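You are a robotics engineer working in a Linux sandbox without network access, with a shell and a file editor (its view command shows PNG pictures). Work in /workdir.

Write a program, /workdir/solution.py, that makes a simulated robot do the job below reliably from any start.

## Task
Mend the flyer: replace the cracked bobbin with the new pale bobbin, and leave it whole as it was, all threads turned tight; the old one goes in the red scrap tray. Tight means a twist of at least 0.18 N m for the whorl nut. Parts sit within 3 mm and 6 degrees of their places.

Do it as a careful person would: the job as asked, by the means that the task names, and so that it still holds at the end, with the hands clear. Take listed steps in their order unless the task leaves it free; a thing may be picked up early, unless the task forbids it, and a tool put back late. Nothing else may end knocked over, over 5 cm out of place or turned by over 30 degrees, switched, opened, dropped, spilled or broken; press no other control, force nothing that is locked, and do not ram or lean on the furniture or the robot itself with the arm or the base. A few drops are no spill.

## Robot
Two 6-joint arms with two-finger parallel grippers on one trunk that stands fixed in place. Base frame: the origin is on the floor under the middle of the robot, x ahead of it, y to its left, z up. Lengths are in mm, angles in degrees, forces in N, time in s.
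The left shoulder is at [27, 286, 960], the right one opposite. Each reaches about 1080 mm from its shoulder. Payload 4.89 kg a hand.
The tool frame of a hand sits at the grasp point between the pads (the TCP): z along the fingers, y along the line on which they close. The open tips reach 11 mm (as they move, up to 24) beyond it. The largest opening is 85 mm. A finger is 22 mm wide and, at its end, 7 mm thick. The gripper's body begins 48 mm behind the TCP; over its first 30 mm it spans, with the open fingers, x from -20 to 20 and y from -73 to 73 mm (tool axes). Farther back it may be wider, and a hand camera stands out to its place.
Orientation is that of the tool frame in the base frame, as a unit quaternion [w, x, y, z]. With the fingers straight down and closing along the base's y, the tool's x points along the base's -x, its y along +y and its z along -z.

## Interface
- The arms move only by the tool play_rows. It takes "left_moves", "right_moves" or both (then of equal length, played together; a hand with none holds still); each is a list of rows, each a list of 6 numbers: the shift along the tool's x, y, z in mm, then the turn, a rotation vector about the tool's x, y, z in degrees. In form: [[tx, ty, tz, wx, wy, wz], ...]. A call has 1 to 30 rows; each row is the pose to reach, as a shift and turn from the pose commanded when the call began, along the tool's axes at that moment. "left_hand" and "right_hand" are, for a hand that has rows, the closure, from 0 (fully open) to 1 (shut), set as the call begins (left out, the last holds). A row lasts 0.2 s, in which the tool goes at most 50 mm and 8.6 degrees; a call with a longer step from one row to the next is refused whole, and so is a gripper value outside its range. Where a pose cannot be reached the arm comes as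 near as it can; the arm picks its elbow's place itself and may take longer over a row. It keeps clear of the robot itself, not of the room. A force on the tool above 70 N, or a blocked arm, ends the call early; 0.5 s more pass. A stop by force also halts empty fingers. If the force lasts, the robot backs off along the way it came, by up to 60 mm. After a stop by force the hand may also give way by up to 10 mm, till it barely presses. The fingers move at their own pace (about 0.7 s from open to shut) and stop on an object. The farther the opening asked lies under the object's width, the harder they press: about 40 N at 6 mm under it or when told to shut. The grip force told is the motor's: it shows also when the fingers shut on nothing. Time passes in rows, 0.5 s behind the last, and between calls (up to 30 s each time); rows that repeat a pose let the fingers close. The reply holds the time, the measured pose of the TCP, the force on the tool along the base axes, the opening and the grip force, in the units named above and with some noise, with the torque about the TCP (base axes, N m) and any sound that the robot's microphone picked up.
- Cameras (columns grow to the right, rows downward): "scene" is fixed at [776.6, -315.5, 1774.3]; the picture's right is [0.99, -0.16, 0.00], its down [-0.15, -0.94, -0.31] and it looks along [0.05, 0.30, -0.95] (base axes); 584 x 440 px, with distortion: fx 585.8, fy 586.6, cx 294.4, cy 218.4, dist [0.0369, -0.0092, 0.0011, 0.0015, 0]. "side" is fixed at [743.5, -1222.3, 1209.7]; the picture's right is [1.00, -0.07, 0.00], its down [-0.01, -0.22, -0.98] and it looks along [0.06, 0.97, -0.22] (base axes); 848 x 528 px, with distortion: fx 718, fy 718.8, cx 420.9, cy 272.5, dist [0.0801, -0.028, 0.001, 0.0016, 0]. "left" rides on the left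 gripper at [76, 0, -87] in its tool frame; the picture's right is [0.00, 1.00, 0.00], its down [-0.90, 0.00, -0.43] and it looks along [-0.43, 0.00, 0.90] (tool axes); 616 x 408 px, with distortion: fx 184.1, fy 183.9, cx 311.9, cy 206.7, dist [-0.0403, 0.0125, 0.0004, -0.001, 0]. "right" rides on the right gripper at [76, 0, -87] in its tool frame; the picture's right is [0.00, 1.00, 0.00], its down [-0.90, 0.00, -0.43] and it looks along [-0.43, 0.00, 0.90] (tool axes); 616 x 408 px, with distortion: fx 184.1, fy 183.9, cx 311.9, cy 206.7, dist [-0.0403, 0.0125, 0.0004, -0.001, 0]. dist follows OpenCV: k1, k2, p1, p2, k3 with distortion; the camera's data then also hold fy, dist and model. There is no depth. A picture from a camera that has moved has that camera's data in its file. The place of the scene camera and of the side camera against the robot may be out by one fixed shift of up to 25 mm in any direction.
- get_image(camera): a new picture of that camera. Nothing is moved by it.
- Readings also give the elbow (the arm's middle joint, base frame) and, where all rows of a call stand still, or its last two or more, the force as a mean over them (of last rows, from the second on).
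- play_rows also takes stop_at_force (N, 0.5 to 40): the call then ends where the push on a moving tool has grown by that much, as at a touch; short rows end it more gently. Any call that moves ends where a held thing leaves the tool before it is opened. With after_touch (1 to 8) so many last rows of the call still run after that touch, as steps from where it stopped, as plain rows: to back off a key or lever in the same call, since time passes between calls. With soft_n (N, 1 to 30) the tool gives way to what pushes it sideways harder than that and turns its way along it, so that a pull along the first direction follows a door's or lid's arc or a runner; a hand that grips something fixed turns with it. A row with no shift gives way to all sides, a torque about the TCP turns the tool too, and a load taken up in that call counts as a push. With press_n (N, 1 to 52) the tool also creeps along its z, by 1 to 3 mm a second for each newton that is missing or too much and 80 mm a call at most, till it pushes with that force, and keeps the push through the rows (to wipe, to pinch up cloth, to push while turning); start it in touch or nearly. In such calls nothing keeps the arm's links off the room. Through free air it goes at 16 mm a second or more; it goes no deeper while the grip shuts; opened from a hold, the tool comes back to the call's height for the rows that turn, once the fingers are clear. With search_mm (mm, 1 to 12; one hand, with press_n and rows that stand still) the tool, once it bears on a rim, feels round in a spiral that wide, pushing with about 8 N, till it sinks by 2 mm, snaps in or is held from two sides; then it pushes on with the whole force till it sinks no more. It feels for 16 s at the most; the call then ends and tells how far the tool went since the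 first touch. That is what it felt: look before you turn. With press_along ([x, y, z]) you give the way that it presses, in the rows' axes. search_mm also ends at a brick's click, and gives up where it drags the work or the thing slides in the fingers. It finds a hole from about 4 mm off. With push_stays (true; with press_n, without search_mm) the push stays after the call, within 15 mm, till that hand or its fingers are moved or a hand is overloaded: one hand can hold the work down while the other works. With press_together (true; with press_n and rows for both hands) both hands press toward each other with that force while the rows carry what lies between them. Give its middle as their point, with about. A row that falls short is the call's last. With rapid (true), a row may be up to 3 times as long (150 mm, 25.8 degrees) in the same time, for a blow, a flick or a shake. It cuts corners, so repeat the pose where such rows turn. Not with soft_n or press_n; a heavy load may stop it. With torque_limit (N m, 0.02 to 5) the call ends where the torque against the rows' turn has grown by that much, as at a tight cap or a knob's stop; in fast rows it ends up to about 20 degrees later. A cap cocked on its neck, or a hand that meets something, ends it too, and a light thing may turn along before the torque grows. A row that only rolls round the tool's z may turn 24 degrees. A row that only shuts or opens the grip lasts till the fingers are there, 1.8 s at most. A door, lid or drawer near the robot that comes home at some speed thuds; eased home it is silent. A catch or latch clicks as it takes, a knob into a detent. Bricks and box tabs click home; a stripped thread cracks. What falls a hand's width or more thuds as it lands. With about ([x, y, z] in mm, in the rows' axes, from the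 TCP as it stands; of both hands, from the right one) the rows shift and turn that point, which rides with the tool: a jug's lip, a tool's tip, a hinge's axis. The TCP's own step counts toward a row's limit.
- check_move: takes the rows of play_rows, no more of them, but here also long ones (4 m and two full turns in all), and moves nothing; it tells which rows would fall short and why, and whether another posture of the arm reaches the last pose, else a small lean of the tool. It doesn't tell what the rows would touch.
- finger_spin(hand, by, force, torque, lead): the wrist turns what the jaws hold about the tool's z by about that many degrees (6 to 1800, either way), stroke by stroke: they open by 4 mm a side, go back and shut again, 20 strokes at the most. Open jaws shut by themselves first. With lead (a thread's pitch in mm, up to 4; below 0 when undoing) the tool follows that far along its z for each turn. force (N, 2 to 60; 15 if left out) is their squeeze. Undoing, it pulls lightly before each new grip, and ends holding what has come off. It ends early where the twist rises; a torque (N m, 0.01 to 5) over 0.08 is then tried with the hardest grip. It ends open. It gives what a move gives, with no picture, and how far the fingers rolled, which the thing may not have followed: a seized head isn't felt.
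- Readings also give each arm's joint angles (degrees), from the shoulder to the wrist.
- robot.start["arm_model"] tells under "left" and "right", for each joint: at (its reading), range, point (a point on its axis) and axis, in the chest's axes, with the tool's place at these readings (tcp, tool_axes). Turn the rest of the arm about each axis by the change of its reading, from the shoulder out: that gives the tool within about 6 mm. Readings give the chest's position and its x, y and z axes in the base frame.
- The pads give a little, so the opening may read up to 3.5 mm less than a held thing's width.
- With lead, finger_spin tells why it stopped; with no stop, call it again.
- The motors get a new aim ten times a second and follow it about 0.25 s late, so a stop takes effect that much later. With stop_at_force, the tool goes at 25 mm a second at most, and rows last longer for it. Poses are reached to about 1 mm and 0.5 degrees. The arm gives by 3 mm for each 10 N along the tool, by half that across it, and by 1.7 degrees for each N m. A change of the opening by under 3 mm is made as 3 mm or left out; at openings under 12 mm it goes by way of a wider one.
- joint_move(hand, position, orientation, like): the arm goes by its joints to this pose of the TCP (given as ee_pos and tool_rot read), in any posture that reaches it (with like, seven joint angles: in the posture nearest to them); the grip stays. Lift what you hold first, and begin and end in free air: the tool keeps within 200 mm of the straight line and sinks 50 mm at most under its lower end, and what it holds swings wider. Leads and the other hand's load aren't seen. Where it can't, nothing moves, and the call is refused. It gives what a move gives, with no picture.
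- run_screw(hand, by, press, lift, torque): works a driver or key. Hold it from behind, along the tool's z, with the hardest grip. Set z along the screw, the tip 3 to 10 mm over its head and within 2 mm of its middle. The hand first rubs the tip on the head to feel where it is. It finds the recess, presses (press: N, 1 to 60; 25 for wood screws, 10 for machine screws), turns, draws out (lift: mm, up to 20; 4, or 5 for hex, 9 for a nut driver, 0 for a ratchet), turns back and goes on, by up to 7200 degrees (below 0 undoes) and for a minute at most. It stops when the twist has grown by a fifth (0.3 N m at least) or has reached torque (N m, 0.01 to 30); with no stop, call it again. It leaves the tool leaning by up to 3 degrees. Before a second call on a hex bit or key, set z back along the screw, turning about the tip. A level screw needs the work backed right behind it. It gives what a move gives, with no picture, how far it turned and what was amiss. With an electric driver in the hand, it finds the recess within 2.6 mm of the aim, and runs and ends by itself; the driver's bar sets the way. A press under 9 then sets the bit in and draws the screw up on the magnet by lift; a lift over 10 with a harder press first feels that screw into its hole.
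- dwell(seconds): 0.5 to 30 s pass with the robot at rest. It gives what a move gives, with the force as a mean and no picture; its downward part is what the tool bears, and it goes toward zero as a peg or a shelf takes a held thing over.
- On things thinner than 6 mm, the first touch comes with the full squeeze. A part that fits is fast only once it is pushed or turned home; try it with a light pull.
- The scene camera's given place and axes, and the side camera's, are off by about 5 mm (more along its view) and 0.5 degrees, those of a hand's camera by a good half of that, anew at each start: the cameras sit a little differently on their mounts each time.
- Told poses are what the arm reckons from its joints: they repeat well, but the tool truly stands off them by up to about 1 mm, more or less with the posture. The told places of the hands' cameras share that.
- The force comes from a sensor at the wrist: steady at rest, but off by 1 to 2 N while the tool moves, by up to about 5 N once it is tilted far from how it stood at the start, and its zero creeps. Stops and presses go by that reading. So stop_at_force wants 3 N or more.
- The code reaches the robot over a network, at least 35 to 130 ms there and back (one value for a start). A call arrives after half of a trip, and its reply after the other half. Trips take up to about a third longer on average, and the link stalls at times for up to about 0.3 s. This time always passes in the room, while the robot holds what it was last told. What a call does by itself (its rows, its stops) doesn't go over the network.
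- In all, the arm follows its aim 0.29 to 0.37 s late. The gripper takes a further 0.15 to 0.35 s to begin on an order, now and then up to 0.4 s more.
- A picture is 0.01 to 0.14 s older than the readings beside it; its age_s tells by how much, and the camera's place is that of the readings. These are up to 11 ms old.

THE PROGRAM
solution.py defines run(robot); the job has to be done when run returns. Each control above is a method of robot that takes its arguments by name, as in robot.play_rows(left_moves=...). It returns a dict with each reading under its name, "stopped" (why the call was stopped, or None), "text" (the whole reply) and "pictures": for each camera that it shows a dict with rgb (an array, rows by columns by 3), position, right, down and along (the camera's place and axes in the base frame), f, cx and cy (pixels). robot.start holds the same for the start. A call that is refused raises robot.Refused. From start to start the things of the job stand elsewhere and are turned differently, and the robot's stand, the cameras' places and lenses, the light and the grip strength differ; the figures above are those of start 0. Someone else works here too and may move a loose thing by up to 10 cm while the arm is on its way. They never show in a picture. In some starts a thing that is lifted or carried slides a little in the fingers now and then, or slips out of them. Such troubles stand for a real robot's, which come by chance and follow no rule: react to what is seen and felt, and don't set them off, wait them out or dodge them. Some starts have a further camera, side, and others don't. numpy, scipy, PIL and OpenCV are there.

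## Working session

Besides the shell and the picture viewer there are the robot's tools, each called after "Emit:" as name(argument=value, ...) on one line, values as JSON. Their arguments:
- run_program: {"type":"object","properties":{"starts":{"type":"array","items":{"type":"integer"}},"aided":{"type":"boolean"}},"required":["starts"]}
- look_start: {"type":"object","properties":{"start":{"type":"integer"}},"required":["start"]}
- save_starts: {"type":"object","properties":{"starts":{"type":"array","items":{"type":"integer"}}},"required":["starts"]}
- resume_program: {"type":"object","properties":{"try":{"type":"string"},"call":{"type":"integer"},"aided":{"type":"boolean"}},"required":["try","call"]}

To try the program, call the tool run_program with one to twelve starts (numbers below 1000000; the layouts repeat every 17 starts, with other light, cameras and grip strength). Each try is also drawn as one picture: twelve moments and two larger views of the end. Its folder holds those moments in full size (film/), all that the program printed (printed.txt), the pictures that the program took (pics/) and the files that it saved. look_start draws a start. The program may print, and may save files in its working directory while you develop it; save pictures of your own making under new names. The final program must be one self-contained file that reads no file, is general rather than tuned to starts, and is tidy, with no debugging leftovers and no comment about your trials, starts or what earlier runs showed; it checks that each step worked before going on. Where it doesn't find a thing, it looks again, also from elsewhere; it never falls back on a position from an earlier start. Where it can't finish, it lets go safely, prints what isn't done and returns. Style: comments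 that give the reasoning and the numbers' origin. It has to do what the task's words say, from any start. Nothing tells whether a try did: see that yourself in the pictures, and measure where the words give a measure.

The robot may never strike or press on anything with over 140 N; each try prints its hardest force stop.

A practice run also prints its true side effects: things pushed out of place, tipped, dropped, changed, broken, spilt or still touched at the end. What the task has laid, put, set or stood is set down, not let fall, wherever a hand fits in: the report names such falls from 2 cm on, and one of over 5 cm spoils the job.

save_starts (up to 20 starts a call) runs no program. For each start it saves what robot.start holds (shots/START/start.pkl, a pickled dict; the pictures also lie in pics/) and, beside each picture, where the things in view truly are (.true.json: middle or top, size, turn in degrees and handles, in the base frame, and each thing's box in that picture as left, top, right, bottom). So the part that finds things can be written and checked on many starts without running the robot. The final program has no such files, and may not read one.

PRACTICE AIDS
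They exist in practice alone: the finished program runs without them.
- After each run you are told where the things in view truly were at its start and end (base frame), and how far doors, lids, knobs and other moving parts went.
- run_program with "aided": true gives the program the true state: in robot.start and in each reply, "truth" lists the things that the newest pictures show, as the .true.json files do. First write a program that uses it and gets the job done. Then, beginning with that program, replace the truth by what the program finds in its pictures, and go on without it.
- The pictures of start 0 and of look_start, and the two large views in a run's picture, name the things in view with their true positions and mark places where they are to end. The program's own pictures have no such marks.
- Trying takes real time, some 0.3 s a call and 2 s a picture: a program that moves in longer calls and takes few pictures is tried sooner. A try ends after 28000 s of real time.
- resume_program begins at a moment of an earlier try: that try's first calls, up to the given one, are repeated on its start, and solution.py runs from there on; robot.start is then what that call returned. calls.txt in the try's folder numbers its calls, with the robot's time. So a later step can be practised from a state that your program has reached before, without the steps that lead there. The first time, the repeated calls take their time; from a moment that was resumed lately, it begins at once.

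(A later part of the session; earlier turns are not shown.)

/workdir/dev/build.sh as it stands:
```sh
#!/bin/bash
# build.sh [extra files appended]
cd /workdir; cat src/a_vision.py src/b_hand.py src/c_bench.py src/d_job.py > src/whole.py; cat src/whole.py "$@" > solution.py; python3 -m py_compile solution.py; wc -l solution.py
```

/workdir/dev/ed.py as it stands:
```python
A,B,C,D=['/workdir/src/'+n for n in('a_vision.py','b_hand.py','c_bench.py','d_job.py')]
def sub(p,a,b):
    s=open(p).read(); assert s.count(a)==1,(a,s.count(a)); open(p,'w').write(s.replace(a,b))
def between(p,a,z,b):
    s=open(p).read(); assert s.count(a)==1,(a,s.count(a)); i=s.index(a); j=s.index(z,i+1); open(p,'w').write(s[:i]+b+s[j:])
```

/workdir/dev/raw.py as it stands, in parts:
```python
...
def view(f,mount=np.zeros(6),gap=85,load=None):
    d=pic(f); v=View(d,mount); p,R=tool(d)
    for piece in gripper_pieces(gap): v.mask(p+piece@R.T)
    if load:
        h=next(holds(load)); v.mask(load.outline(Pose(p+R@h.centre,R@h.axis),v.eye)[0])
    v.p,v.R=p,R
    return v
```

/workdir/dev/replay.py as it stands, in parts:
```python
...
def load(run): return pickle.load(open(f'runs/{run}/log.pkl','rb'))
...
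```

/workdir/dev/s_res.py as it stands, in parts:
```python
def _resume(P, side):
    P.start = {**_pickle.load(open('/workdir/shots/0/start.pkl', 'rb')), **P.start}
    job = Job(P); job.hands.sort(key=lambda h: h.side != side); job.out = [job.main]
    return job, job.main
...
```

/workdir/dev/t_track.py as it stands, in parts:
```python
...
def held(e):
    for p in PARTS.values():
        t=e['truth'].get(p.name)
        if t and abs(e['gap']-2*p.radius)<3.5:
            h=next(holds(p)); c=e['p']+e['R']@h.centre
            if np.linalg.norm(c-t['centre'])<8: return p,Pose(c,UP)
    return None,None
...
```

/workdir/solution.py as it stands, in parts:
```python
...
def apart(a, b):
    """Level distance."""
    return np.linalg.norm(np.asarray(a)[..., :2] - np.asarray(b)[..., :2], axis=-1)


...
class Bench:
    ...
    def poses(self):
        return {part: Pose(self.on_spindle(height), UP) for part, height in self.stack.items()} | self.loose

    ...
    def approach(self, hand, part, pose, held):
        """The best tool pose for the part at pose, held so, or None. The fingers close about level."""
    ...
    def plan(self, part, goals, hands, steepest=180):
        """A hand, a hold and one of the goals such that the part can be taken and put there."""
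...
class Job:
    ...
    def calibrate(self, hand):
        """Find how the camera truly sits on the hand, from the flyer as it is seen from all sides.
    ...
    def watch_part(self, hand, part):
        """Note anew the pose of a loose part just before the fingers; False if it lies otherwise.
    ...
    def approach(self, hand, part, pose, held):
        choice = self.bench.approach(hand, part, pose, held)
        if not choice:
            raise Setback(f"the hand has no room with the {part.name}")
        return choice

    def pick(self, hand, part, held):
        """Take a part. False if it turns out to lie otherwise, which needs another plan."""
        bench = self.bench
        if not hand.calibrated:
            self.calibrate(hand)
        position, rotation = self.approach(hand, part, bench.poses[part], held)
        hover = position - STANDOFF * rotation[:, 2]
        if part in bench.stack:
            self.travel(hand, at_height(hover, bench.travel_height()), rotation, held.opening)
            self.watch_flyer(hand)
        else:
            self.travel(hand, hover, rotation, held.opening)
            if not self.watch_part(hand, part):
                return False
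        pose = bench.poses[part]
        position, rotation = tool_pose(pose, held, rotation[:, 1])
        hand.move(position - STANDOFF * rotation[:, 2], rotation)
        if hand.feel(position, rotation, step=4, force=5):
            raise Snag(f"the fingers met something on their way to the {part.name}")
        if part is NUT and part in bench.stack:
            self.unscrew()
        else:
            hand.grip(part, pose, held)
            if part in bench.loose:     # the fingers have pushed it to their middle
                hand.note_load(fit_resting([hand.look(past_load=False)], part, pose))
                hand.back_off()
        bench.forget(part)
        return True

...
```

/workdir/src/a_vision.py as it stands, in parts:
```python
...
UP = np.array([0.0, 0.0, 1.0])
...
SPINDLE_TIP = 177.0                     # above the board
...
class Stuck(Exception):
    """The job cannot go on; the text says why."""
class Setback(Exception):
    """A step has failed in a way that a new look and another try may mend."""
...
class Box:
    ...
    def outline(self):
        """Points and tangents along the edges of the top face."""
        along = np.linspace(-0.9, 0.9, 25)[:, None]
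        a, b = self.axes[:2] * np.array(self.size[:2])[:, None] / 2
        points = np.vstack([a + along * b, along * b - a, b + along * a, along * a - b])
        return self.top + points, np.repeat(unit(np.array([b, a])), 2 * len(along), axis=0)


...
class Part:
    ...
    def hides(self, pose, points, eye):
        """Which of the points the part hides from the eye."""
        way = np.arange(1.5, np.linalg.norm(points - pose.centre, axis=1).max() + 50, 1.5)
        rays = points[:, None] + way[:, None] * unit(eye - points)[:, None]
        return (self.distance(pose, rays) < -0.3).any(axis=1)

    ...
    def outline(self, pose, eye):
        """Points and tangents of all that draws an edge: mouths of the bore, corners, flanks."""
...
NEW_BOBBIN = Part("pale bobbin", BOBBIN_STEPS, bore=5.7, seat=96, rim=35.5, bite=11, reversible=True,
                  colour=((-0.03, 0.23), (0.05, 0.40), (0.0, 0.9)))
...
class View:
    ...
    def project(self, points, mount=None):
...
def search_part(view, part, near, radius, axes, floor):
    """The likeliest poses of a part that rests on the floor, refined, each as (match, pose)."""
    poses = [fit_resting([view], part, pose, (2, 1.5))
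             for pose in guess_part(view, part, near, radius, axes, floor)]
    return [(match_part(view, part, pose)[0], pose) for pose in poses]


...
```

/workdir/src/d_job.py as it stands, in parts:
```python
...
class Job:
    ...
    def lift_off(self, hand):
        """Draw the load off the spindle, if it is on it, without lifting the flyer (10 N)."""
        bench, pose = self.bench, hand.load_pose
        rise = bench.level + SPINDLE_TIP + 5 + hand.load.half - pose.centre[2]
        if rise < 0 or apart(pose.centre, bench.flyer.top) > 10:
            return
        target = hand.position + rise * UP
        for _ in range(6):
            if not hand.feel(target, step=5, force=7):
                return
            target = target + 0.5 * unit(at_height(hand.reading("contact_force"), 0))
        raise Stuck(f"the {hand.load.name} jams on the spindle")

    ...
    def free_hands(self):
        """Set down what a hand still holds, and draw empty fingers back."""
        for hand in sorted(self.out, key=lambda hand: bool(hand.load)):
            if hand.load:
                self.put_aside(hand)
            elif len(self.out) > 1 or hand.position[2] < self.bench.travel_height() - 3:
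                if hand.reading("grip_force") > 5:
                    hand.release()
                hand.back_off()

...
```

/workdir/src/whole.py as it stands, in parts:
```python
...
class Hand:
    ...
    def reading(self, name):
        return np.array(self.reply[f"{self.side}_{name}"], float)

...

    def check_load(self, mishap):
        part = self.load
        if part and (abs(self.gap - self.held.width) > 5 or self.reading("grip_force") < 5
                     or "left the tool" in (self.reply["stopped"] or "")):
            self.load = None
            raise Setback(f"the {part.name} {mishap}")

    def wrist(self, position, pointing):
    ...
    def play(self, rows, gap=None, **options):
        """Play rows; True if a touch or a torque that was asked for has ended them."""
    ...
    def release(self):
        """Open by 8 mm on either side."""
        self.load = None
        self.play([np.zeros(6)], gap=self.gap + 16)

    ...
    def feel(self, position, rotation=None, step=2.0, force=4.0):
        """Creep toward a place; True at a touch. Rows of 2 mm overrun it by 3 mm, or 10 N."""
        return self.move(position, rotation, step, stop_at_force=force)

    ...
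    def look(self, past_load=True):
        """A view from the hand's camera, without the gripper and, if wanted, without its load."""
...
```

View /workdir/runs/039_start222/film.png

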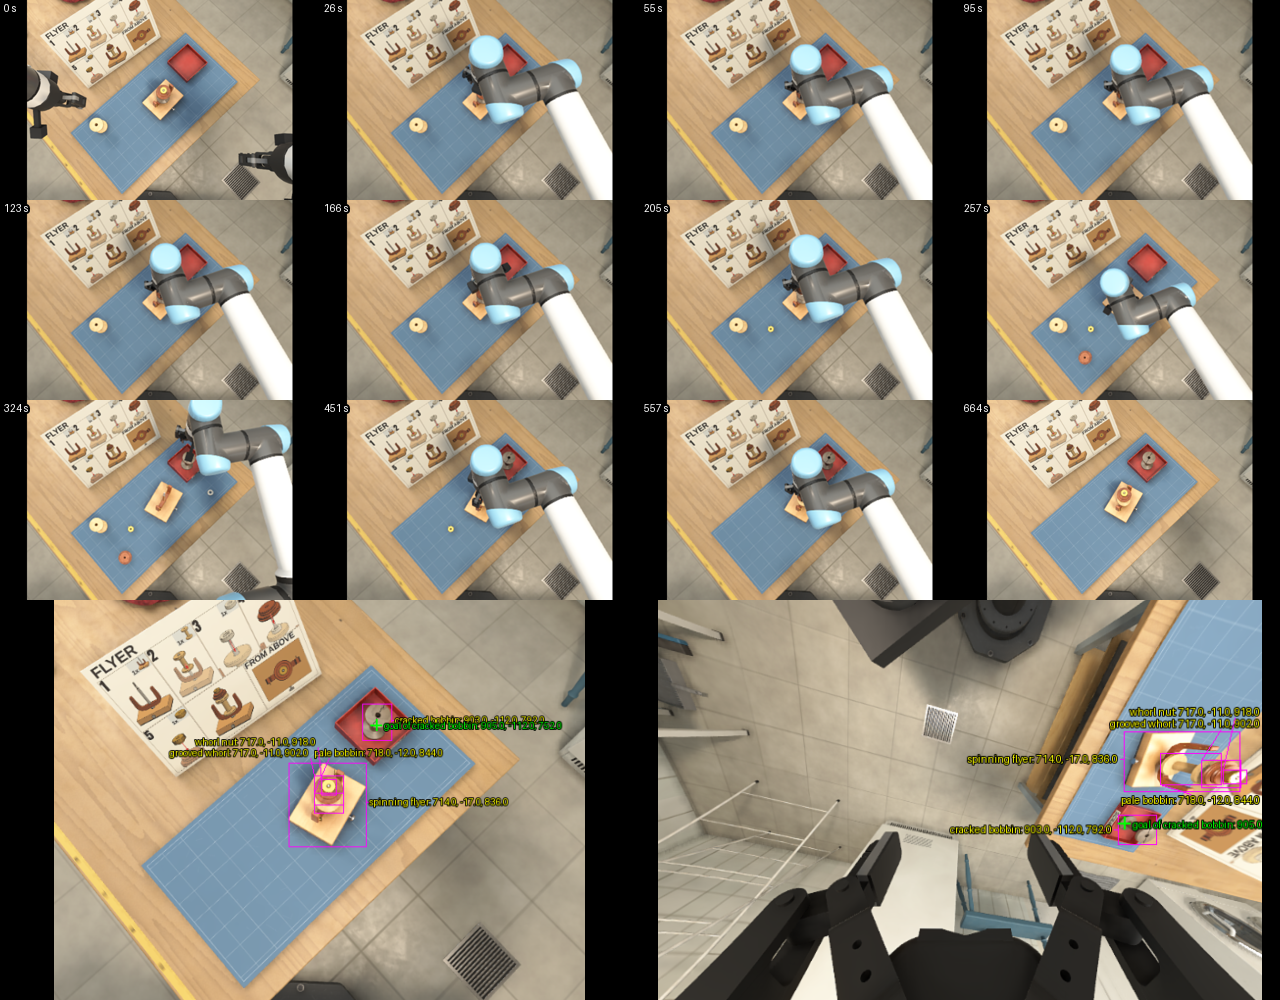

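```bash
cd /workdir && cp solution.py dev/good_039.py; cat dev/lst.py; cat dev/raw.py; python3 dev/lst.py 039_start222 | head -70
```

```text
import sys; sys.path[:0]=['/workdir/dev']
from raw import *
d='/workdir/runs/'+sys.argv[1]
F=[f for f in sorted(glob.glob(d+'/pics/*.png')) if '/000' not in f]
calls=[l.split() for l in open(d+'/calls.txt') if 'get_image' in l]
print(len(F),len(calls)); last=None
for f,c in zip(F,calls):
    p,R=tool(pic(f))
    if last is None or np.linalg.norm(p-last)>2.5: print(f'{c[0]}@{c[1]} {f.split("/")[-1][:5]} {p.round().astype(int)} lean{np.degrees(np.arccos(min(1,-R[2,2]))):.0f}',end=' | ')
    last=p
print()
"""views from the pics folder of an unaided run"""
import sys,json,glob,cv2,numpy as np,pickle
sys.path[:0]=['/workdir/src']
from whole import *
np.set_printoptions(suppress=True,precision=2,linewidth=200)
def pic(f):
    d=json.load(open(f[:-4]+'.json')); d['rgb']=cv2.imread(f)[...,::-1]; d['position']=np.array(d['position']); return d
def tool(d):
    A=np.array([[0,1,0],[-0.9003,0,-0.4353],[-0.4353,0,0.9003]]); W=np.array([d['right'],d['down'],d['along']])
    R=W.T@A; return d['position']-R@np.array([76,0,-87.]),R
def view(f,mount=np.zeros(6),gap=85,load=None):
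    d=pic(f); v=View(d,mount); p,R=tool(d)
    for piece in gripper_pieces(gap): v.mask(p+piece@R.T)
    if load:
        h=next(holds(load)); v.mask(load.outline(Pose(p+R@h.centre,R@h.axis),v.eye)[0])
    v.p,v.R=p,R
    return v
63 63
3@4.3 003_s [ 503   -2 1627] lean38 | 9@21.4 011_r [ 720   -1 1046] lean0 | 12@27.0 015_r [724  -9 954] lean1 | 21@41.1 026_r [726  -7 984] lean0 | 101@186.5 124_r [592 124 819] lean0 | 105@194.7 129_r [726  -6 984] lean1 | 117@216.9 143_r [471 141 815] lean1 | 120@221.4 146_r [725  -8 983] lean1 | 132@243.5 160_r [ 772 -218  818] lean1 | 135@247.1 163_r [ 864 -116  985] lean0 | 137@250.3 165_r [718  -2 984] lean10 | 147@268.8 176_r [718  -3 955] lean0 | 156@289.8 187_r [715 -11 984] lean1 | 158@292.0 189_r [ 872 -121  984] lean0 | 160@294.9 191_r [707  -8 984] lean10 | 173@321.3 205_r [ 893 -108  879] lean10 | 178@328.2 211_r [584 262 876] lean10 | 182@334.9 215_r [595 255 831] lean10 | 186@340.7 220_r [ 713  -10 1029] lean10 | 188@342.2 222_r [ 714  -10 1015] lean10 | 200@364.6 235_r [716 -13 954] lean0 | 210@377.7 245_r [ 772 -218  817] lean0 | 214@383.7 250_r [ 772 -218  773] lean0 | 218@388.6 254_r [715 -10 983] lean0 | 220@390.1 256_r [715 -11 957] lean0 | 230@406.0 267_r [716 -13 955] lean1 | 240@420.6 277_r [472 141 815] lean0 | 244@427.2 282_r [472 142 770] lean0 | 248@432.8 286_r [715 -11 983] lean0 | 250@434.2 288_r [715 -11 954] lean0 | 260@449.0 298_r [717 -13 954] lean0 | 270@463.1 309_r [591 126 818] lean1 | 274@469.3 313_r [591 126 773] lean1 | 278@475.4 318_r [715 -10 983] lean0 | 280@477.7 320_r [715 -10 957] lean1 | 348@627.2 393_r [716 -12 954] lean0 | 359@644.4 404_r [ 864 -126  937] lean0 | 
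```

```bash
cd /workdir && sed -n 135,148p runs/039_start222/calls.txt | tr '\n' ';'; python3 - <<'EOF'
import cv2,numpy as np,glob
fs=[glob.glob(f'/workdir/runs/039_start222/pics/{n}_*.png')[0] for n in ('026','146','165','191')]
im=[cv2.imread(f)[60:300,170:450] for f in fs]
cv2.imwrite('/tmp/a.png',cv2.resize(np.vstack([np.hstack(im[:2]),np.hstack(im[2:])]),None,fx=2,fy=2))
EOF
cat > dev/s_x.py <<'EOF'
def _scenario(P):
    print(P.start['text'])
    job, hand = _resume(P, 'right'); hand.look()
    for n in ('cracked bobbin', 'spinning flyer'): print('@', P.T[n])
EOF
dev/build.sh dev/harness.py dev/s_res.py dev/s_x.py
```

```text
135 247.1 s get_image;136 250.1 s play_rows;137 250.3 s get_image;138 251.7 s play_rows;139 254.9 s play_rows;140 257.1 s play_rows;141 259.1 s play_rows;142 260.4 s play_rows;143 261.4 s play_rows;144 266.2 s play_rows;145 267.6 s play_rows;146 268.6 s play_rows;147 268.8 s get_image;148 270.3 s play_rows;1741 solution.py
```

View /tmp/a.png

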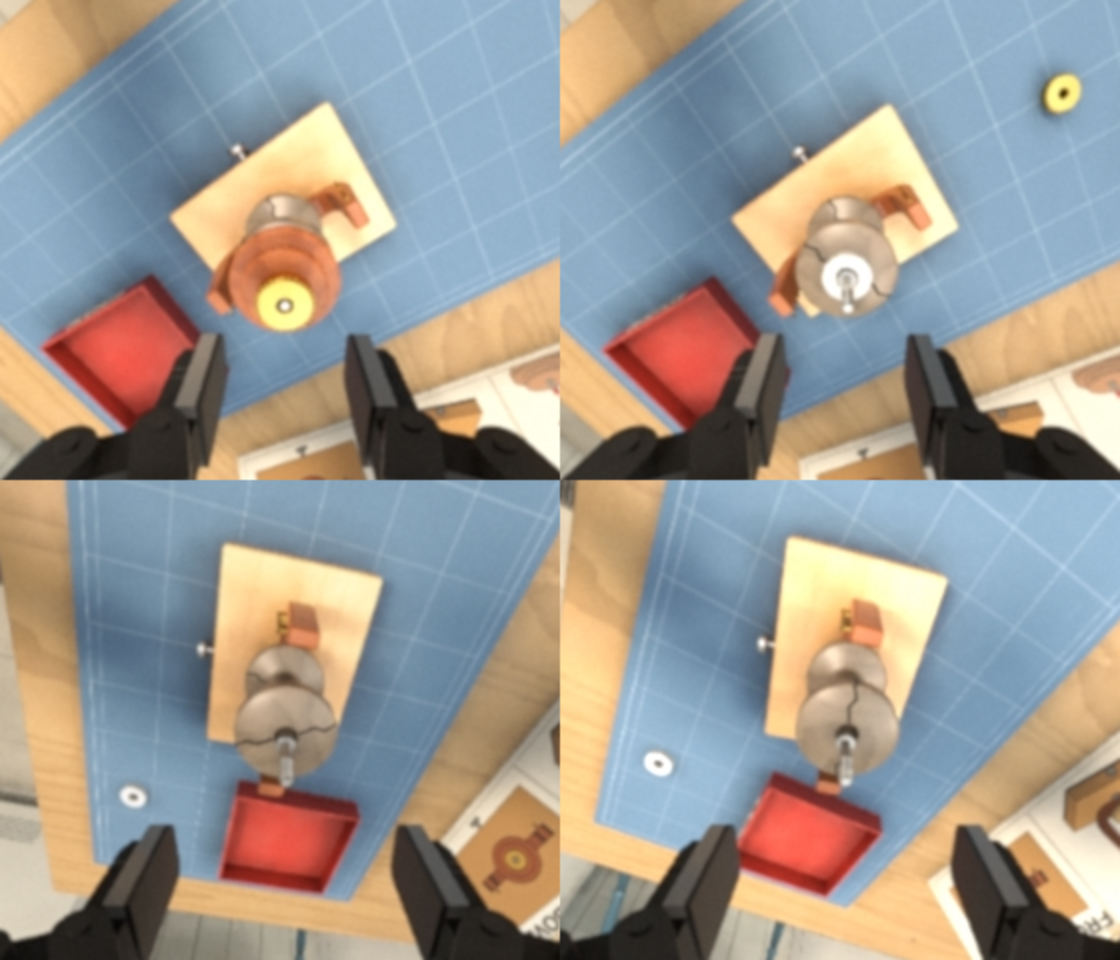

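Emit:
resume_program(try="039_start222", call=141, aided=true)

```text
start 222: the program ran to its end; ended at 259 s after 1 calls; force stops 0; side effects: flyer base is still touched; picture: runs/040_start222/film.png
truly, at the start (base frame, mm): spinning flyer middle [724.0, -13.0, 836.0], turned -41.0 degrees; pale bobbin middle [599.0, 256.0, 788.0], turned -136.0 degrees; nylon spacer middle [728.0, -8.0, 888.0], turned -41.0 degrees; grooved whorl middle [728.0, -8.0, 902.0], turned -41.0 degrees; whorl nut middle [728.0, -8.0, 918.0], turned -41.0 degrees; cracked bobbin middle [728.0, -8.0, 844.0], turned -41.0 degrees; red scrap tray top [905.0, -112.0, 752.0], turned -134.0 degrees
truly, at the end (base frame, mm): spinning flyer middle [723.0, -13.0, 837.0], turned -41.0 degrees; pale bobbin middle [599.0, 256.0, 788.0], turned -136.0 degrees; nylon spacer middle [773.0, -220.0, 752.0], turned -57.0 degrees; grooved whorl middle [474.0, 141.0, 757.0], turned -26.0 degrees; whorl nut middle [593.0, 125.0, 755.0], turned 38.0 degrees; cracked bobbin middle [727.0, -7.0, 844.0], turned -39.0 degrees; red scrap tray top [905.0, -112.0, 752.0], turned -134.0 degrees; blue work board middle [699.0, 20.0, 744.0], turned -44.0 degrees; scrap tray middle [905.0, -112.0, 763.0], turned -44.0 degrees; flyer leaflet middle [978.0, 237.0, 873.0], turned -50.0 degrees
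```

Emit:
resume_program(try="039_start222", call=143, aided=true)

```text
start 222: the program ran to its end; ended at 262 s after 1 calls; force stops 0; side effects: flyer base is still touched; picture: runs/041_start222/film.png
truly, at the start (base frame, mm): spinning flyer middle [724.0, -13.0, 836.0], turned -41.0 degrees; pale bobbin middle [599.0, 256.0, 788.0], turned -136.0 degrees; nylon spacer middle [728.0, -8.0, 888.0], turned -41.0 degrees; grooved whorl middle [728.0, -8.0, 902.0], turned -41.0 degrees; whorl nut middle [728.0, -8.0, 918.0], turned -41.0 degrees; cracked bobbin middle [728.0, -8.0, 844.0], turned -41.0 degrees; red scrap tray top [905.0, -112.0, 752.0], turned -134.0 degrees
truly, at the end (base frame, mm): spinning flyer middle [717.0, -9.0, 901.0], turned -41.0 degrees; pale bobbin middle [599.0, 256.0, 788.0], turned -136.0 degrees; nylon spacer middle [773.0, -220.0, 752.0], turned -57.0 degrees; grooved whorl middle [474.0, 141.0, 757.0], turned -26.0 degrees; whorl nut middle [593.0, 125.0, 755.0], turned 38.0 degrees; cracked bobbin middle [721.0, -4.0, 909.0], turned -39.0 degrees; red scrap tray top [905.0, -112.0, 752.0], turned -134.0 degrees; blue work board middle [699.0, 20.0, 744.0], turned -44.0 degrees; scrap tray middle [905.0, -112.0, 763.0], turned -44.0 degrees; flyer leaflet middle [978.0, 237.0, 873.0], turned -50.0 degrees
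```

```bash
cd /workdir && for r in 040 041; do grep -v -E '^(left|chest)' runs/${r}_start222/out.txt | cut -c1-300; done
```

```text
clock: 259.1
right_ee_pos: [725.0, -7.2, 920.7]
right_tool_rot: [0.084, 0.26, 0.962, -0.025]
right_contact_force: [-0.9, -0.6, -0.6]
right_moment: [0.09, -0.16, 0.01]
right_finger_gap: 24.8
right_grip_force: 2.3
right_joint angles: [24.6, 41.8, 0.0, 67.3, 114.6, 98.4, 54.4]
right_elbow: [314.2, -295.9, 1277.0]
right joints allow a turn about the tool's z of: [120.0, -230.0]
stopped in row 7 (right hand): the held thing left the tool; the commanded pose is now the measured one
@ {'name': 'cracked bobbin', 'centre': [727.0, -7.0, 844.0], 'size': [56.0, 53.0, 80.0], 'yaw': -39.0, 'tilt': 0, 'foot_top_z': [804.0, 884.0]}
@ {'name': 'spinning flyer', 'centre': [723.0, -13.0, 837.0], 'size': [150.0, 123.0, 177.0], 'yaw': -41.0, 'tilt': 0, 'foot_top_z': [748.0, 925.0]}
cpu 0 calls 1 pics 1 clock 259.1
clock: 261.4
right_ee_pos: [718.8, -3.0, 985.5]
right_tool_rot: [0.084, 0.26, 0.962, -0.025]
right_contact_force: [-0.8, -0.7, -10.5]
right_moment: [0.12, -0.15, 0.02]
right_finger_gap: 5.9
right_grip_force: 32.9
right_joint angles: [25.1, 38.8, 0.0, 62.5, 106.8, 98.4, 54.9]
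right_elbow: [298.2, -300.9, 1291.0]
right joints allow a turn about the tool's z of: [120.0, -230.0]
@ {'name': 'cracked bobbin', 'centre': [721.0, -4.0, 909.0], 'size': [56.0, 53.0, 80.0], 'yaw': -39.0, 'tilt': 0, 'foot_top_z': [869.0, 949.0]}
@ {'name': 'spinning flyer', 'centre': [717.0, -9.0, 901.0], 'size': [150.0, 123.0, 177.0], 'yaw': -41.0, 'tilt': 0, 'foot_top_z': [813.0, 990.0]}
cpu 0 calls 1 pics 1 clock 261.4
```

```bash
cd /workdir && python3 - <<'EOF'
import sys; sys.path.insert(0,'dev')
from ed import *
sub(B,'''    def check_load(self, mishap):
        part = self.load
''','''    def check_load(self, mishap):
        """If the load is gone, open at once: the fingers would go on shutting, maybe on the spindle."""
        part = self.load
''')
sub(B,'''            self.load = None
            raise Setback(f"the {part.name} {mishap}")''','''            self.load = None
            self.play([np.zeros(6)], gap=max(self.held.opening, self.gap + 8))
            raise Setback(f"the {part.name} {mishap}")''')
sub(D,'''                if hand.reading("grip_force") > 5:
                    hand.release()
''','')
sub(D,'''        bench, pose = self.bench, hand.load_pose
        rise = bench.level + SPINDLE_TIP + 5 + hand.load.half - pose.centre[2]
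''','''        bench, part, pose = self.bench, hand.load, hand.load_pose
        rise = bench.level + SPINDLE_TIP + 5 + part.half - pose.centre[2]
''')
sub(D,'''        target = hand.position + rise * UP
''','''        start, target = hand.position, hand.position + rise * UP
''')
sub(D,'''        raise Stuck(f"the {hand.load.name} jams on the spindle")''','''        hand.feel(start)
        hand.release()
        raise Setback(f"the {part.name} jams on the spindle")''')
EOF
dev/build.sh; python3 dev/lst.py 039_start226
```

```text
1634 solution.py
86 86
3@4.4 003_s [ 411   13 1634] lean51 | 9@19.7 011_l [ 841  167 1046] lean0 | 12@25.0 015_l [841 164 955] lean0 | 21@38.1 026_l [839 166 986] lean1 | 101@176.6 124_l [645 214 819] lean1 | 104@183.3 127_l [838 167 985] lean1 | 116@203.9 141_l [671  97 815] lean0 | 119@207.7 145_l [839 167 984] lean1 | 131@227.7 158_l [777  22 818] lean1 | 134@231.2 162_l [840  54 984] lean1 | 136@235.1 164_l [816 181 984] lean30 | 150@263.1 180_l [839  60 937] lean0 | 161@280.8 192_l [840  60 955] lean1 | 163@282.4 194_l [838  61 954] lean1 | 172@305.7 204_l [756  25 938] lean1 | 174@307.2 206_l [754  27 937] lean1 | 176@308.8 208_l [755  29 938] lean0 | 181@324.7 214_l [838 168 984] lean0 | 183@326.5 216_l [837  47 984] lean1 | 186@341.6 220_l [703  -3 823] lean30 | 190@347.9 224_l [723   9 784] lean30 | 199@364.9 234_l [538 307 849] lean60 | 204@376.4 239_l [521 235 868] lean30 | 208@382.9 244_l [533 253 830] lean30 | 217@398.4 253_l [944   7 873] lean29 | 222@404.8 259_l [631 362 876] lean1 | 229@416.6 266_l [636 393 938] lean1 | 238@435.7 276_l [838 168 984] lean1 | 241@439.8 279_l [639 416 877] lean1 | 245@446.1 283_l [638 416 832] lean0 | 249@451.6 287_l [ 838  168 1030] lean1 | 251@452.9 289_l [ 839  168 1016] lean0 | 263@474.2 302_l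 [840 166 955] lean0 | 269@479.1 309_l [841 167 955] lean0 | 273@487.3 313_l [776  21 818] lean1 | 277@493.8 317_l [776  21 774] lean1 | 281@498.4 321_l [837 167 983] lean0 | 283@499.9 323_l [838 167 958] lean0 | 294@515.6 335_l [839 164 955] lean0 | 296@517.1 337_l [837 165 955] lean0 | 304@528.4 345_l [671  97 815] lean0 | 308@534.9 350_l [671  96 771] lean1 | 312@539.7 354_l [838 167 984] lean1 | 314@541.0 356_l [838 166 954] lean1 | 324@555.5 366_l [840 164 955] lean0 | 334@568.6 377_l [642 216 819] lean1 | 338@574.9 381_l [641 216 774] lean1 | 342@580.0 385_l [837 166 985] lean0 | 344@581.3 387_l [837 167 958] lean0 | 410@723.9 457_l [840 164 955] lean0 | 421@741.5 469_r [ 726   84 1046] lean1 | 424@746.6 472_r [752  99 954] lean1 | 435@761.3 483_r [844 -67 936] lean0 | 
```

View /workdir/runs/039_start226/film.png

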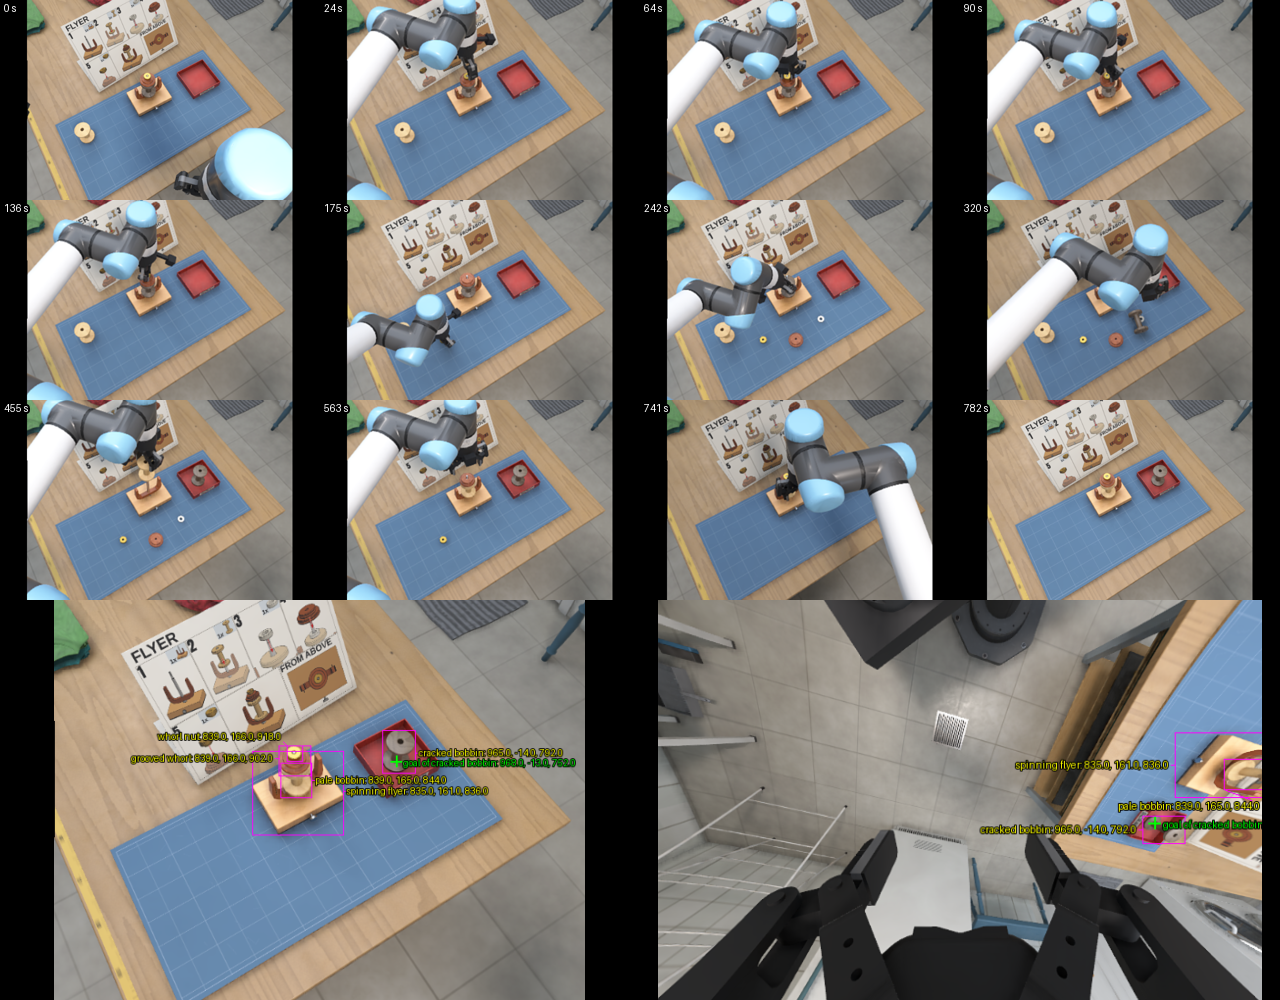

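```bash
cd /workdir && python3 - <<'EOF'
import sys; sys.path[:0]=['/workdir/dev']
from raw import *
v=view('runs/039_start226/pics/259_left.png',gap=72)
r=search_part(v,NEW_BOBBIN,np.array([631,362,788.]),30,[UP],lambda _:748.)
for m,p in r: print(m,p.centre)
r2=search_part(v,NEW_BOBBIN,np.array([631,362,788.]),100,[UP],lambda _:748.)
for m,p in r2: print(m,p.centre)
im=cv2.resize(v.picture['rgb'][...,::-1].copy(),None,fx=3,fy=3,interpolation=cv2.INTER_CUBIC)
for (m,p),c in ((max(r,key=lambda e:e[0]),(0,0,255)),(max(r2,key=lambda e:e[0]),(0,160,0))):
    pts,_=NEW_BOBBIN.outline(p,v.eye); pts=pts[~NEW_BOBBIN.hides(p,pts,v.eye)]
    for q in v.project(pts): cv2.circle(im,tuple(((q+.5)*3).astype(int)),2,c,-1)
cv2.imwrite('/tmp/a.png',im[250:1000,450:1400])
EOF
```

```text
0.6185523220419444 [634.85 393.36 788.  ]
0.6100281118047437 [634.82 393.5  788.  ]
0.1782047738969557 [696.18 368.92 788.  ]
0.1480865726940298 [601.15 380.59 788.  ]
```

View /tmp/a.png

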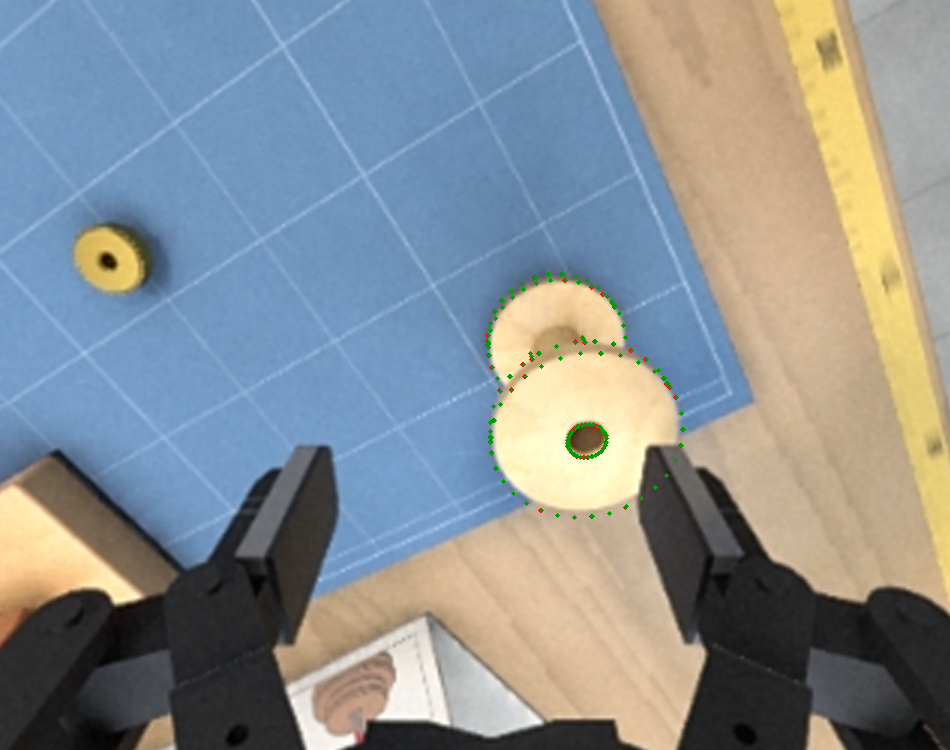

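```bash
cd /workdir && python3 - <<'EOF'
import sys; sys.path.insert(0,'dev')
from ed import *
sub(D,'''        """Take a part. False if it turns out to lie otherwise, which needs another plan."""
        bench = self.bench
        if not hand.calibrated:
            self.calibrate(hand)
        position, rotation = self.approach(hand, part, bench.poses[part], held)
''','''        """Take a part. False if it turns out to lie otherwise or elsewhere, which needs another plan."""
        bench, expected = self.bench, self.bench.poses[part]
        if not hand.calibrated:
            self.calibrate(hand)
        position, rotation = self.approach(hand, part, expected, held)
''')
sub(D,'''            if not self.watch_part(hand, part):
                return False
        pose = bench.poses[part]''','''            if not self.watch_part(hand, part) or apart(bench.poses[part].centre, expected.centre) > 15:
                return False
        pose = bench.poses[part]''')
EOF
dev/build.sh; sed -n '/def free_hands/,/def persist/p' solution.py; cp solution.py dev/cand_042.py
```

```text
1634 solution.py
    def free_hands(self):
        """Set down what a hand still holds, and draw empty fingers back."""
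        for hand in sorted(self.out, key=lambda hand: bool(hand.load)):
            if hand.load:
                self.put_aside(hand)
            elif len(self.out) > 1 or hand.position[2] < self.bench.travel_height() - 3:
                hand.back_off()

    def persist(self, step, part):
```

Emit:
run_program(starts=[222,230,231,232,233,234,235,236,237])

```text
start 222: the program ran to its end; ended at 797 s after 422 calls; force stops 0; side effects: none; picture: runs/042_start222/film.png
truly, at the start (base frame, mm): spinning flyer middle [724.0, -13.0, 836.0], turned -41.0 degrees; pale bobbin middle [599.0, 256.0, 788.0], turned -136.0 degrees; nylon spacer middle [728.0, -8.0, 888.0], turned -41.0 degrees; grooved whorl middle [728.0, -8.0, 902.0], turned -41.0 degrees; whorl nut middle [728.0, -8.0, 918.0], turned -41.0 degrees; cracked bobbin middle [728.0, -8.0, 844.0], turned -41.0 degrees; red scrap tray top [905.0, -112.0, 752.0], turned -134.0 degrees
truly, at the end (base frame, mm): spinning flyer middle [722.0, -14.0, 836.0], turned -42.0 degrees; pale bobbin middle [726.0, -9.0, 844.0], turned 148.0 degrees; nylon spacer middle [726.0, -9.0, 888.0], turned -42.0 degrees; grooved whorl middle [726.0, -8.0, 902.0], turned -45.0 degrees; whorl nut middle [726.0, -9.0, 918.0], turned -114.0 degrees; cracked bobbin middle [902.0, -113.0, 792.0], turned -41.0 degrees; red scrap tray top [905.0, -112.0, 752.0], turned -134.0 degrees
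Setback: the whorl nut has slipped out of the fingers.
The whorl nut is turned on with 0.37 N m.
The flyer is mended, and the cracked bobbin is in the scrap tray.

start 230: the program ran to its end; ended at 705 s after 380 calls; force stops 0; side effects: none; picture: runs/042_start230/film.png
truly, at the start (base frame, mm): spinning flyer middle [693.0, -88.0, 836.0], turned -92.0 degrees; pale bobbin middle [682.0, 119.0, 788.0], turned -92.0 degrees; nylon spacer middle [699.0, -88.0, 888.0], turned -92.0 degrees; grooved whorl middle [699.0, -88.0, 902.0], turned -92.0 degrees; whorl nut middle [699.0, -88.0, 918.0], turned -92.0 degrees; cracked bobbin middle [699.0, -88.0, 844.0], turned -92.0 degrees; red scrap tray top [944.0, -248.0, 752.0], turned -138.0 degrees
truly, at the end (base frame, mm): spinning flyer middle [689.0, -89.0, 836.0], turned -93.0 degrees; pale bobbin middle [696.0, -89.0, 844.0], turned -51.0 degrees; nylon spacer middle [696.0, -89.0, 888.0], turned -93.0 degrees; grooved whorl middle [696.0, -90.0, 902.0], turned -94.0 degrees; whorl nut middle [696.0, -90.0, 918.0], turned -62.0 degrees; cracked bobbin middle [941.0, -248.0, 792.0], turned -120.0 degrees; red scrap tray top [944.0, -248.0, 752.0], turned -138.0 degrees
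The whorl nut is turned on with 0.37 N m.
The flyer is mended, and the cracked bobbin is in the scrap tray.

start 231: the program ran to its end; ended at 595 s after 341 calls; force stops 0; side effects: none; picture: runs/042_start231/film.png
truly, at the start (base frame, mm): spinning flyer middle [715.0, -127.0, 836.0], turned -47.0 degrees; pale bobbin middle [590.0, 114.0, 788.0], turned 174.0 degrees; nylon spacer middle [719.0, -123.0, 888.0], turned -47.0 degrees; grooved whorl middle [719.0, -123.0, 902.0], turned -47.0 degrees; whorl nut middle [719.0, -123.0, 918.0], turned -47.0 degrees; cracked bobbin middle [719.0, -123.0, 844.0], turned -47.0 degrees; red scrap tray top [896.0, -235.0, 752.0], turned -133.0 degrees
truly, at the end (base frame, mm): spinning flyer middle [715.0, -127.0, 836.0], turned -47.0 degrees; pale bobbin middle [720.0, -123.0, 844.0], turned 114.0 degrees; nylon spacer middle [720.0, -123.0, 888.0], turned -47.0 degrees; grooved whorl middle [719.0, -123.0, 902.0], turned -18.0 degrees; whorl nut middle [719.0, -123.0, 918.0], turned 2.0 degrees; cracked bobbin middle [895.0, -235.0, 792.0], turned -62.0 degrees; red scrap tray top [896.0, -235.0, 752.0], turned -133.0 degrees
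The whorl nut is turned on with 0.44 N m.
The flyer is mended, and the cracked bobbin is in the scrap tray.

start 232: the program ran to its end; ended at 640 s after 349 calls; force stops 0; side effects: none; picture: runs/042_start232/film.png
truly, at the start (base frame, mm): spinning flyer middle [685.0, -18.0, 836.0], turned -97.0 degrees; pale bobbin middle [706.0, 227.0, 788.0], turned -97.0 degrees; nylon spacer middle [692.0, -19.0, 888.0], turned -97.0 degrees; grooved whorl middle [692.0, -19.0, 902.0], turned -97.0 degrees; whorl nut middle [692.0, -19.0, 918.0], turned -97.0 degrees; cracked bobbin middle [692.0, -19.0, 844.0], turned -97.0 degrees; red scrap tray top [935.0, -167.0, 752.0], turned -135.0 degrees
truly, at the end (base frame, mm): spinning flyer middle [685.0, -18.0, 836.0], turned -97.0 degrees; pale bobbin middle [691.0, -20.0, 844.0], turned -53.0 degrees; nylon spacer middle [691.0, -18.0, 888.0], turned -96.0 degrees; grooved whorl middle [691.0, -19.0, 902.0], turned -95.0 degrees; whorl nut middle [691.0, -19.0, 918.0], turned -62.0 degrees; cracked bobbin middle [931.0, -167.0, 792.0], turned -127.0 degrees; red scrap tray top [935.0, -167.0, 752.0], turned -135.0 degrees
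The whorl nut is turned on with 0.38 N m.
The flyer is mended, and the cracked bobbin is in the scrap tray.

start 233: the program ran to its end; ended at 752 s after 437 calls; force stops 0; side effects: none; picture: runs/042_start233/film.png
truly, at the start (base frame, mm): spinning flyer middle [608.0, -58.0, 836.0], turned -71.0 degrees; pale bobbin middle [707.0, 117.0, 788.0], turned -81.0 degrees; nylon spacer middle [614.0, -56.0, 888.0], turned -71.0 degrees; grooved whorl middle [614.0, -56.0, 902.0], turned -71.0 degrees; whorl nut middle [614.0, -56.0, 918.0], turned -71.0 degrees; cracked bobbin middle [614.0, -56.0, 844.0], turned -71.0 degrees; red scrap tray top [907.0, -182.0, 752.0], turned -134.0 degrees
truly, at the end (base frame, mm): spinning flyer middle [608.0, -58.0, 836.0], turned -73.0 degrees; pale bobbin middle [614.0, -57.0, 844.0], turned -22.0 degrees; nylon spacer middle [614.0, -57.0, 888.0], turned -73.0 degrees; grooved whorl middle [614.0, -57.0, 902.0], turned -69.0 degrees; whorl nut middle [614.0, -56.0, 918.0], turned -16.0 degrees; cracked bobbin middle [905.0, -182.0, 792.0], turned -86.0 degrees; red scrap tray top [907.0, -182.0, 752.0], turned -134.0 degrees
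Setback: the grooved whorl has slipped out of the fingers.
Setback: the grooved whorl has slipped out of the fingers.
Setback: the fingers met something on their way to the grooved whorl.
Setback: the grooved whorl has slipped out of the fingers.
The whorl nut is turned on with 0.41 N m.
The flyer is mended, and the cracked bobbin is in the scrap tray.

start 234: the program ran to its end; ended at 632 s after 354 calls; force stops 0; side effects: none; picture: runs/042_start234/film.png
truly, at the start (base frame, mm): spinning flyer middle [754.0, 172.0, 836.0], turned -103.0 degrees; pale bobbin middle [692.0, 334.0, 788.0], turned -140.0 degrees; grooved whorl middle [760.0, 170.0, 902.0], turned -103.0 degrees; whorl nut middle [760.0, 170.0, 918.0], turned -103.0 degrees; cracked bobbin middle [760.0, 170.0, 844.0], turned -103.0 degrees; red scrap tray top [948.0, -37.0, 752.0], turned -137.0 degrees
truly, at the end (base frame, mm): spinning flyer middle [754.0, 172.0, 836.0], turned -104.0 degrees; pale bobbin middle [760.0, 172.0, 844.0], turned -85.0 degrees; grooved whorl middle [760.0, 171.0, 902.0], turned -108.0 degrees; whorl nut middle [760.0, 171.0, 918.0], turned -54.0 degrees; cracked bobbin middle [947.0, -37.0, 792.0], turned -59.0 degrees; red scrap tray top [948.0, -38.0, 752.0], turned -137.0 degrees
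The whorl nut is turned on with 0.38 N m.
The flyer is mended, and the cracked bobbin is in the scrap tray.

start 235: the program ran to its end; ended at 673 s after 384 calls; force stops 0; side effects: none; picture: runs/042_start235/film.png
truly, at the start (base frame, mm): spinning flyer middle [726.0, 4.0, 836.0], turned -23.0 degrees; pale bobbin middle [606.0, 237.0, 788.0], turned 135.0 degrees; nylon spacer middle [728.0, 10.0, 888.0], turned -23.0 degrees; grooved whorl middle [728.0, 10.0, 902.0], turned -23.0 degrees; whorl nut middle [728.0, 10.0, 918.0], turned -23.0 degrees; cracked bobbin middle [728.0, 10.0, 844.0], turned -23.0 degrees; red scrap tray top [871.0, -117.0, 752.0], turned -136.0 degrees; blue work board middle [668.0, 20.0, 744.0], turned -46.0 degrees
truly, at the end (base frame, mm): spinning flyer middle [726.0, 4.0, 836.0], turned -23.0 degrees; pale bobbin middle [728.0, 10.0, 844.0], turned 129.0 degrees; nylon spacer middle [728.0, 10.0, 888.0], turned -9.0 degrees; grooved whorl middle [728.0, 11.0, 902.0], turned -23.0 degrees; whorl nut middle [728.0, 10.0, 918.0], turned -62.0 degrees; cracked bobbin middle [871.0, -115.0, 792.0], turned -28.0 degrees; red scrap tray top [871.0, -117.0, 752.0], turned -136.0 degrees
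Setback: the whorl nut has slipped out of the fingers.
The whorl nut is turned on with 0.38 N m.
The flyer is mended, and the cracked bobbin is in the scrap tray.

start 236: the program ran to its end; ended at 602 s after 341 calls; force stops 0; side effects: none; picture: runs/042_start236/film.png
truly, at the start (base frame, mm): spinning flyer middle [798.0, -75.0, 836.0], turned -38.0 degrees; pale bobbin middle [712.0, 109.0, 788.0], turned -151.0 degrees; nylon spacer middle [802.0, -70.0, 888.0], turned -38.0 degrees; grooved whorl middle [802.0, -70.0, 902.0], turned -38.0 degrees; whorl nut middle [802.0, -70.0, 918.0], turned -38.0 degrees; cracked bobbin middle [802.0, -70.0, 844.0], turned -38.0 degrees; red scrap tray top [909.0, -193.0, 752.0], turned -132.0 degrees
truly, at the end (base frame, mm): spinning flyer middle [798.0, -76.0, 836.0], turned -38.0 degrees; pale bobbin middle [802.0, -70.0, 844.0], turned 164.0 degrees; nylon spacer middle [802.0, -71.0, 888.0], turned -38.0 degrees; grooved whorl middle [802.0, -71.0, 902.0], turned -38.0 degrees; whorl nut middle [802.0, -70.0, 918.0], turned 3.0 degrees; cracked bobbin middle [907.0, -193.0, 792.0], turned -38.0 degrees; red scrap tray top [909.0, -193.0, 752.0], turned -132.0 degrees
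The whorl nut is turned on with 0.38 N m.
The flyer is mended, and the cracked bobbin is in the scrap tray.

start 237: the program ran to its end; ended at 657 s after 368 calls; force stops 0; side effects: none; picture: runs/042_start237/film.png
truly, at the start (base frame, mm): spinning flyer middle [720.0, 0.0, 836.0], turned -21.0 degrees; pale bobbin middle [652.0, 272.0, 788.0], turned -97.0 degrees; nylon spacer middle [723.0, 6.0, 888.0], turned -21.0 degrees; grooved whorl middle [723.0, 6.0, 902.0], turned -21.0 degrees; whorl nut middle [723.0, 6.0, 918.0], turned -21.0 degrees; cracked bobbin middle [723.0, 6.0, 844.0], turned -21.0 degrees; red scrap tray top [985.0, -125.0, 752.0], turned -133.0 degrees
truly, at the end (base frame, mm): spinning flyer middle [720.0, -1.0, 836.0], turned -19.0 degrees; pale bobbin middle [722.0, 6.0, 844.0], turned -113.0 degrees; nylon spacer middle [722.0, 6.0, 888.0], turned -21.0 degrees; grooved whorl middle [722.0, 6.0, 902.0], turned -65.0 degrees; whorl nut middle [722.0, 6.0, 918.0], turned 40.0 degrees; cracked bobbin middle [989.0, -124.0, 792.0], turned -4.0 degrees; red scrap tray top [985.0, -125.0, 752.0], turned -133.0 degrees
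The whorl nut is turned on with 0.40 N m.
The flyer is mended, and the cracked bobbin is in the scrap tray.
```

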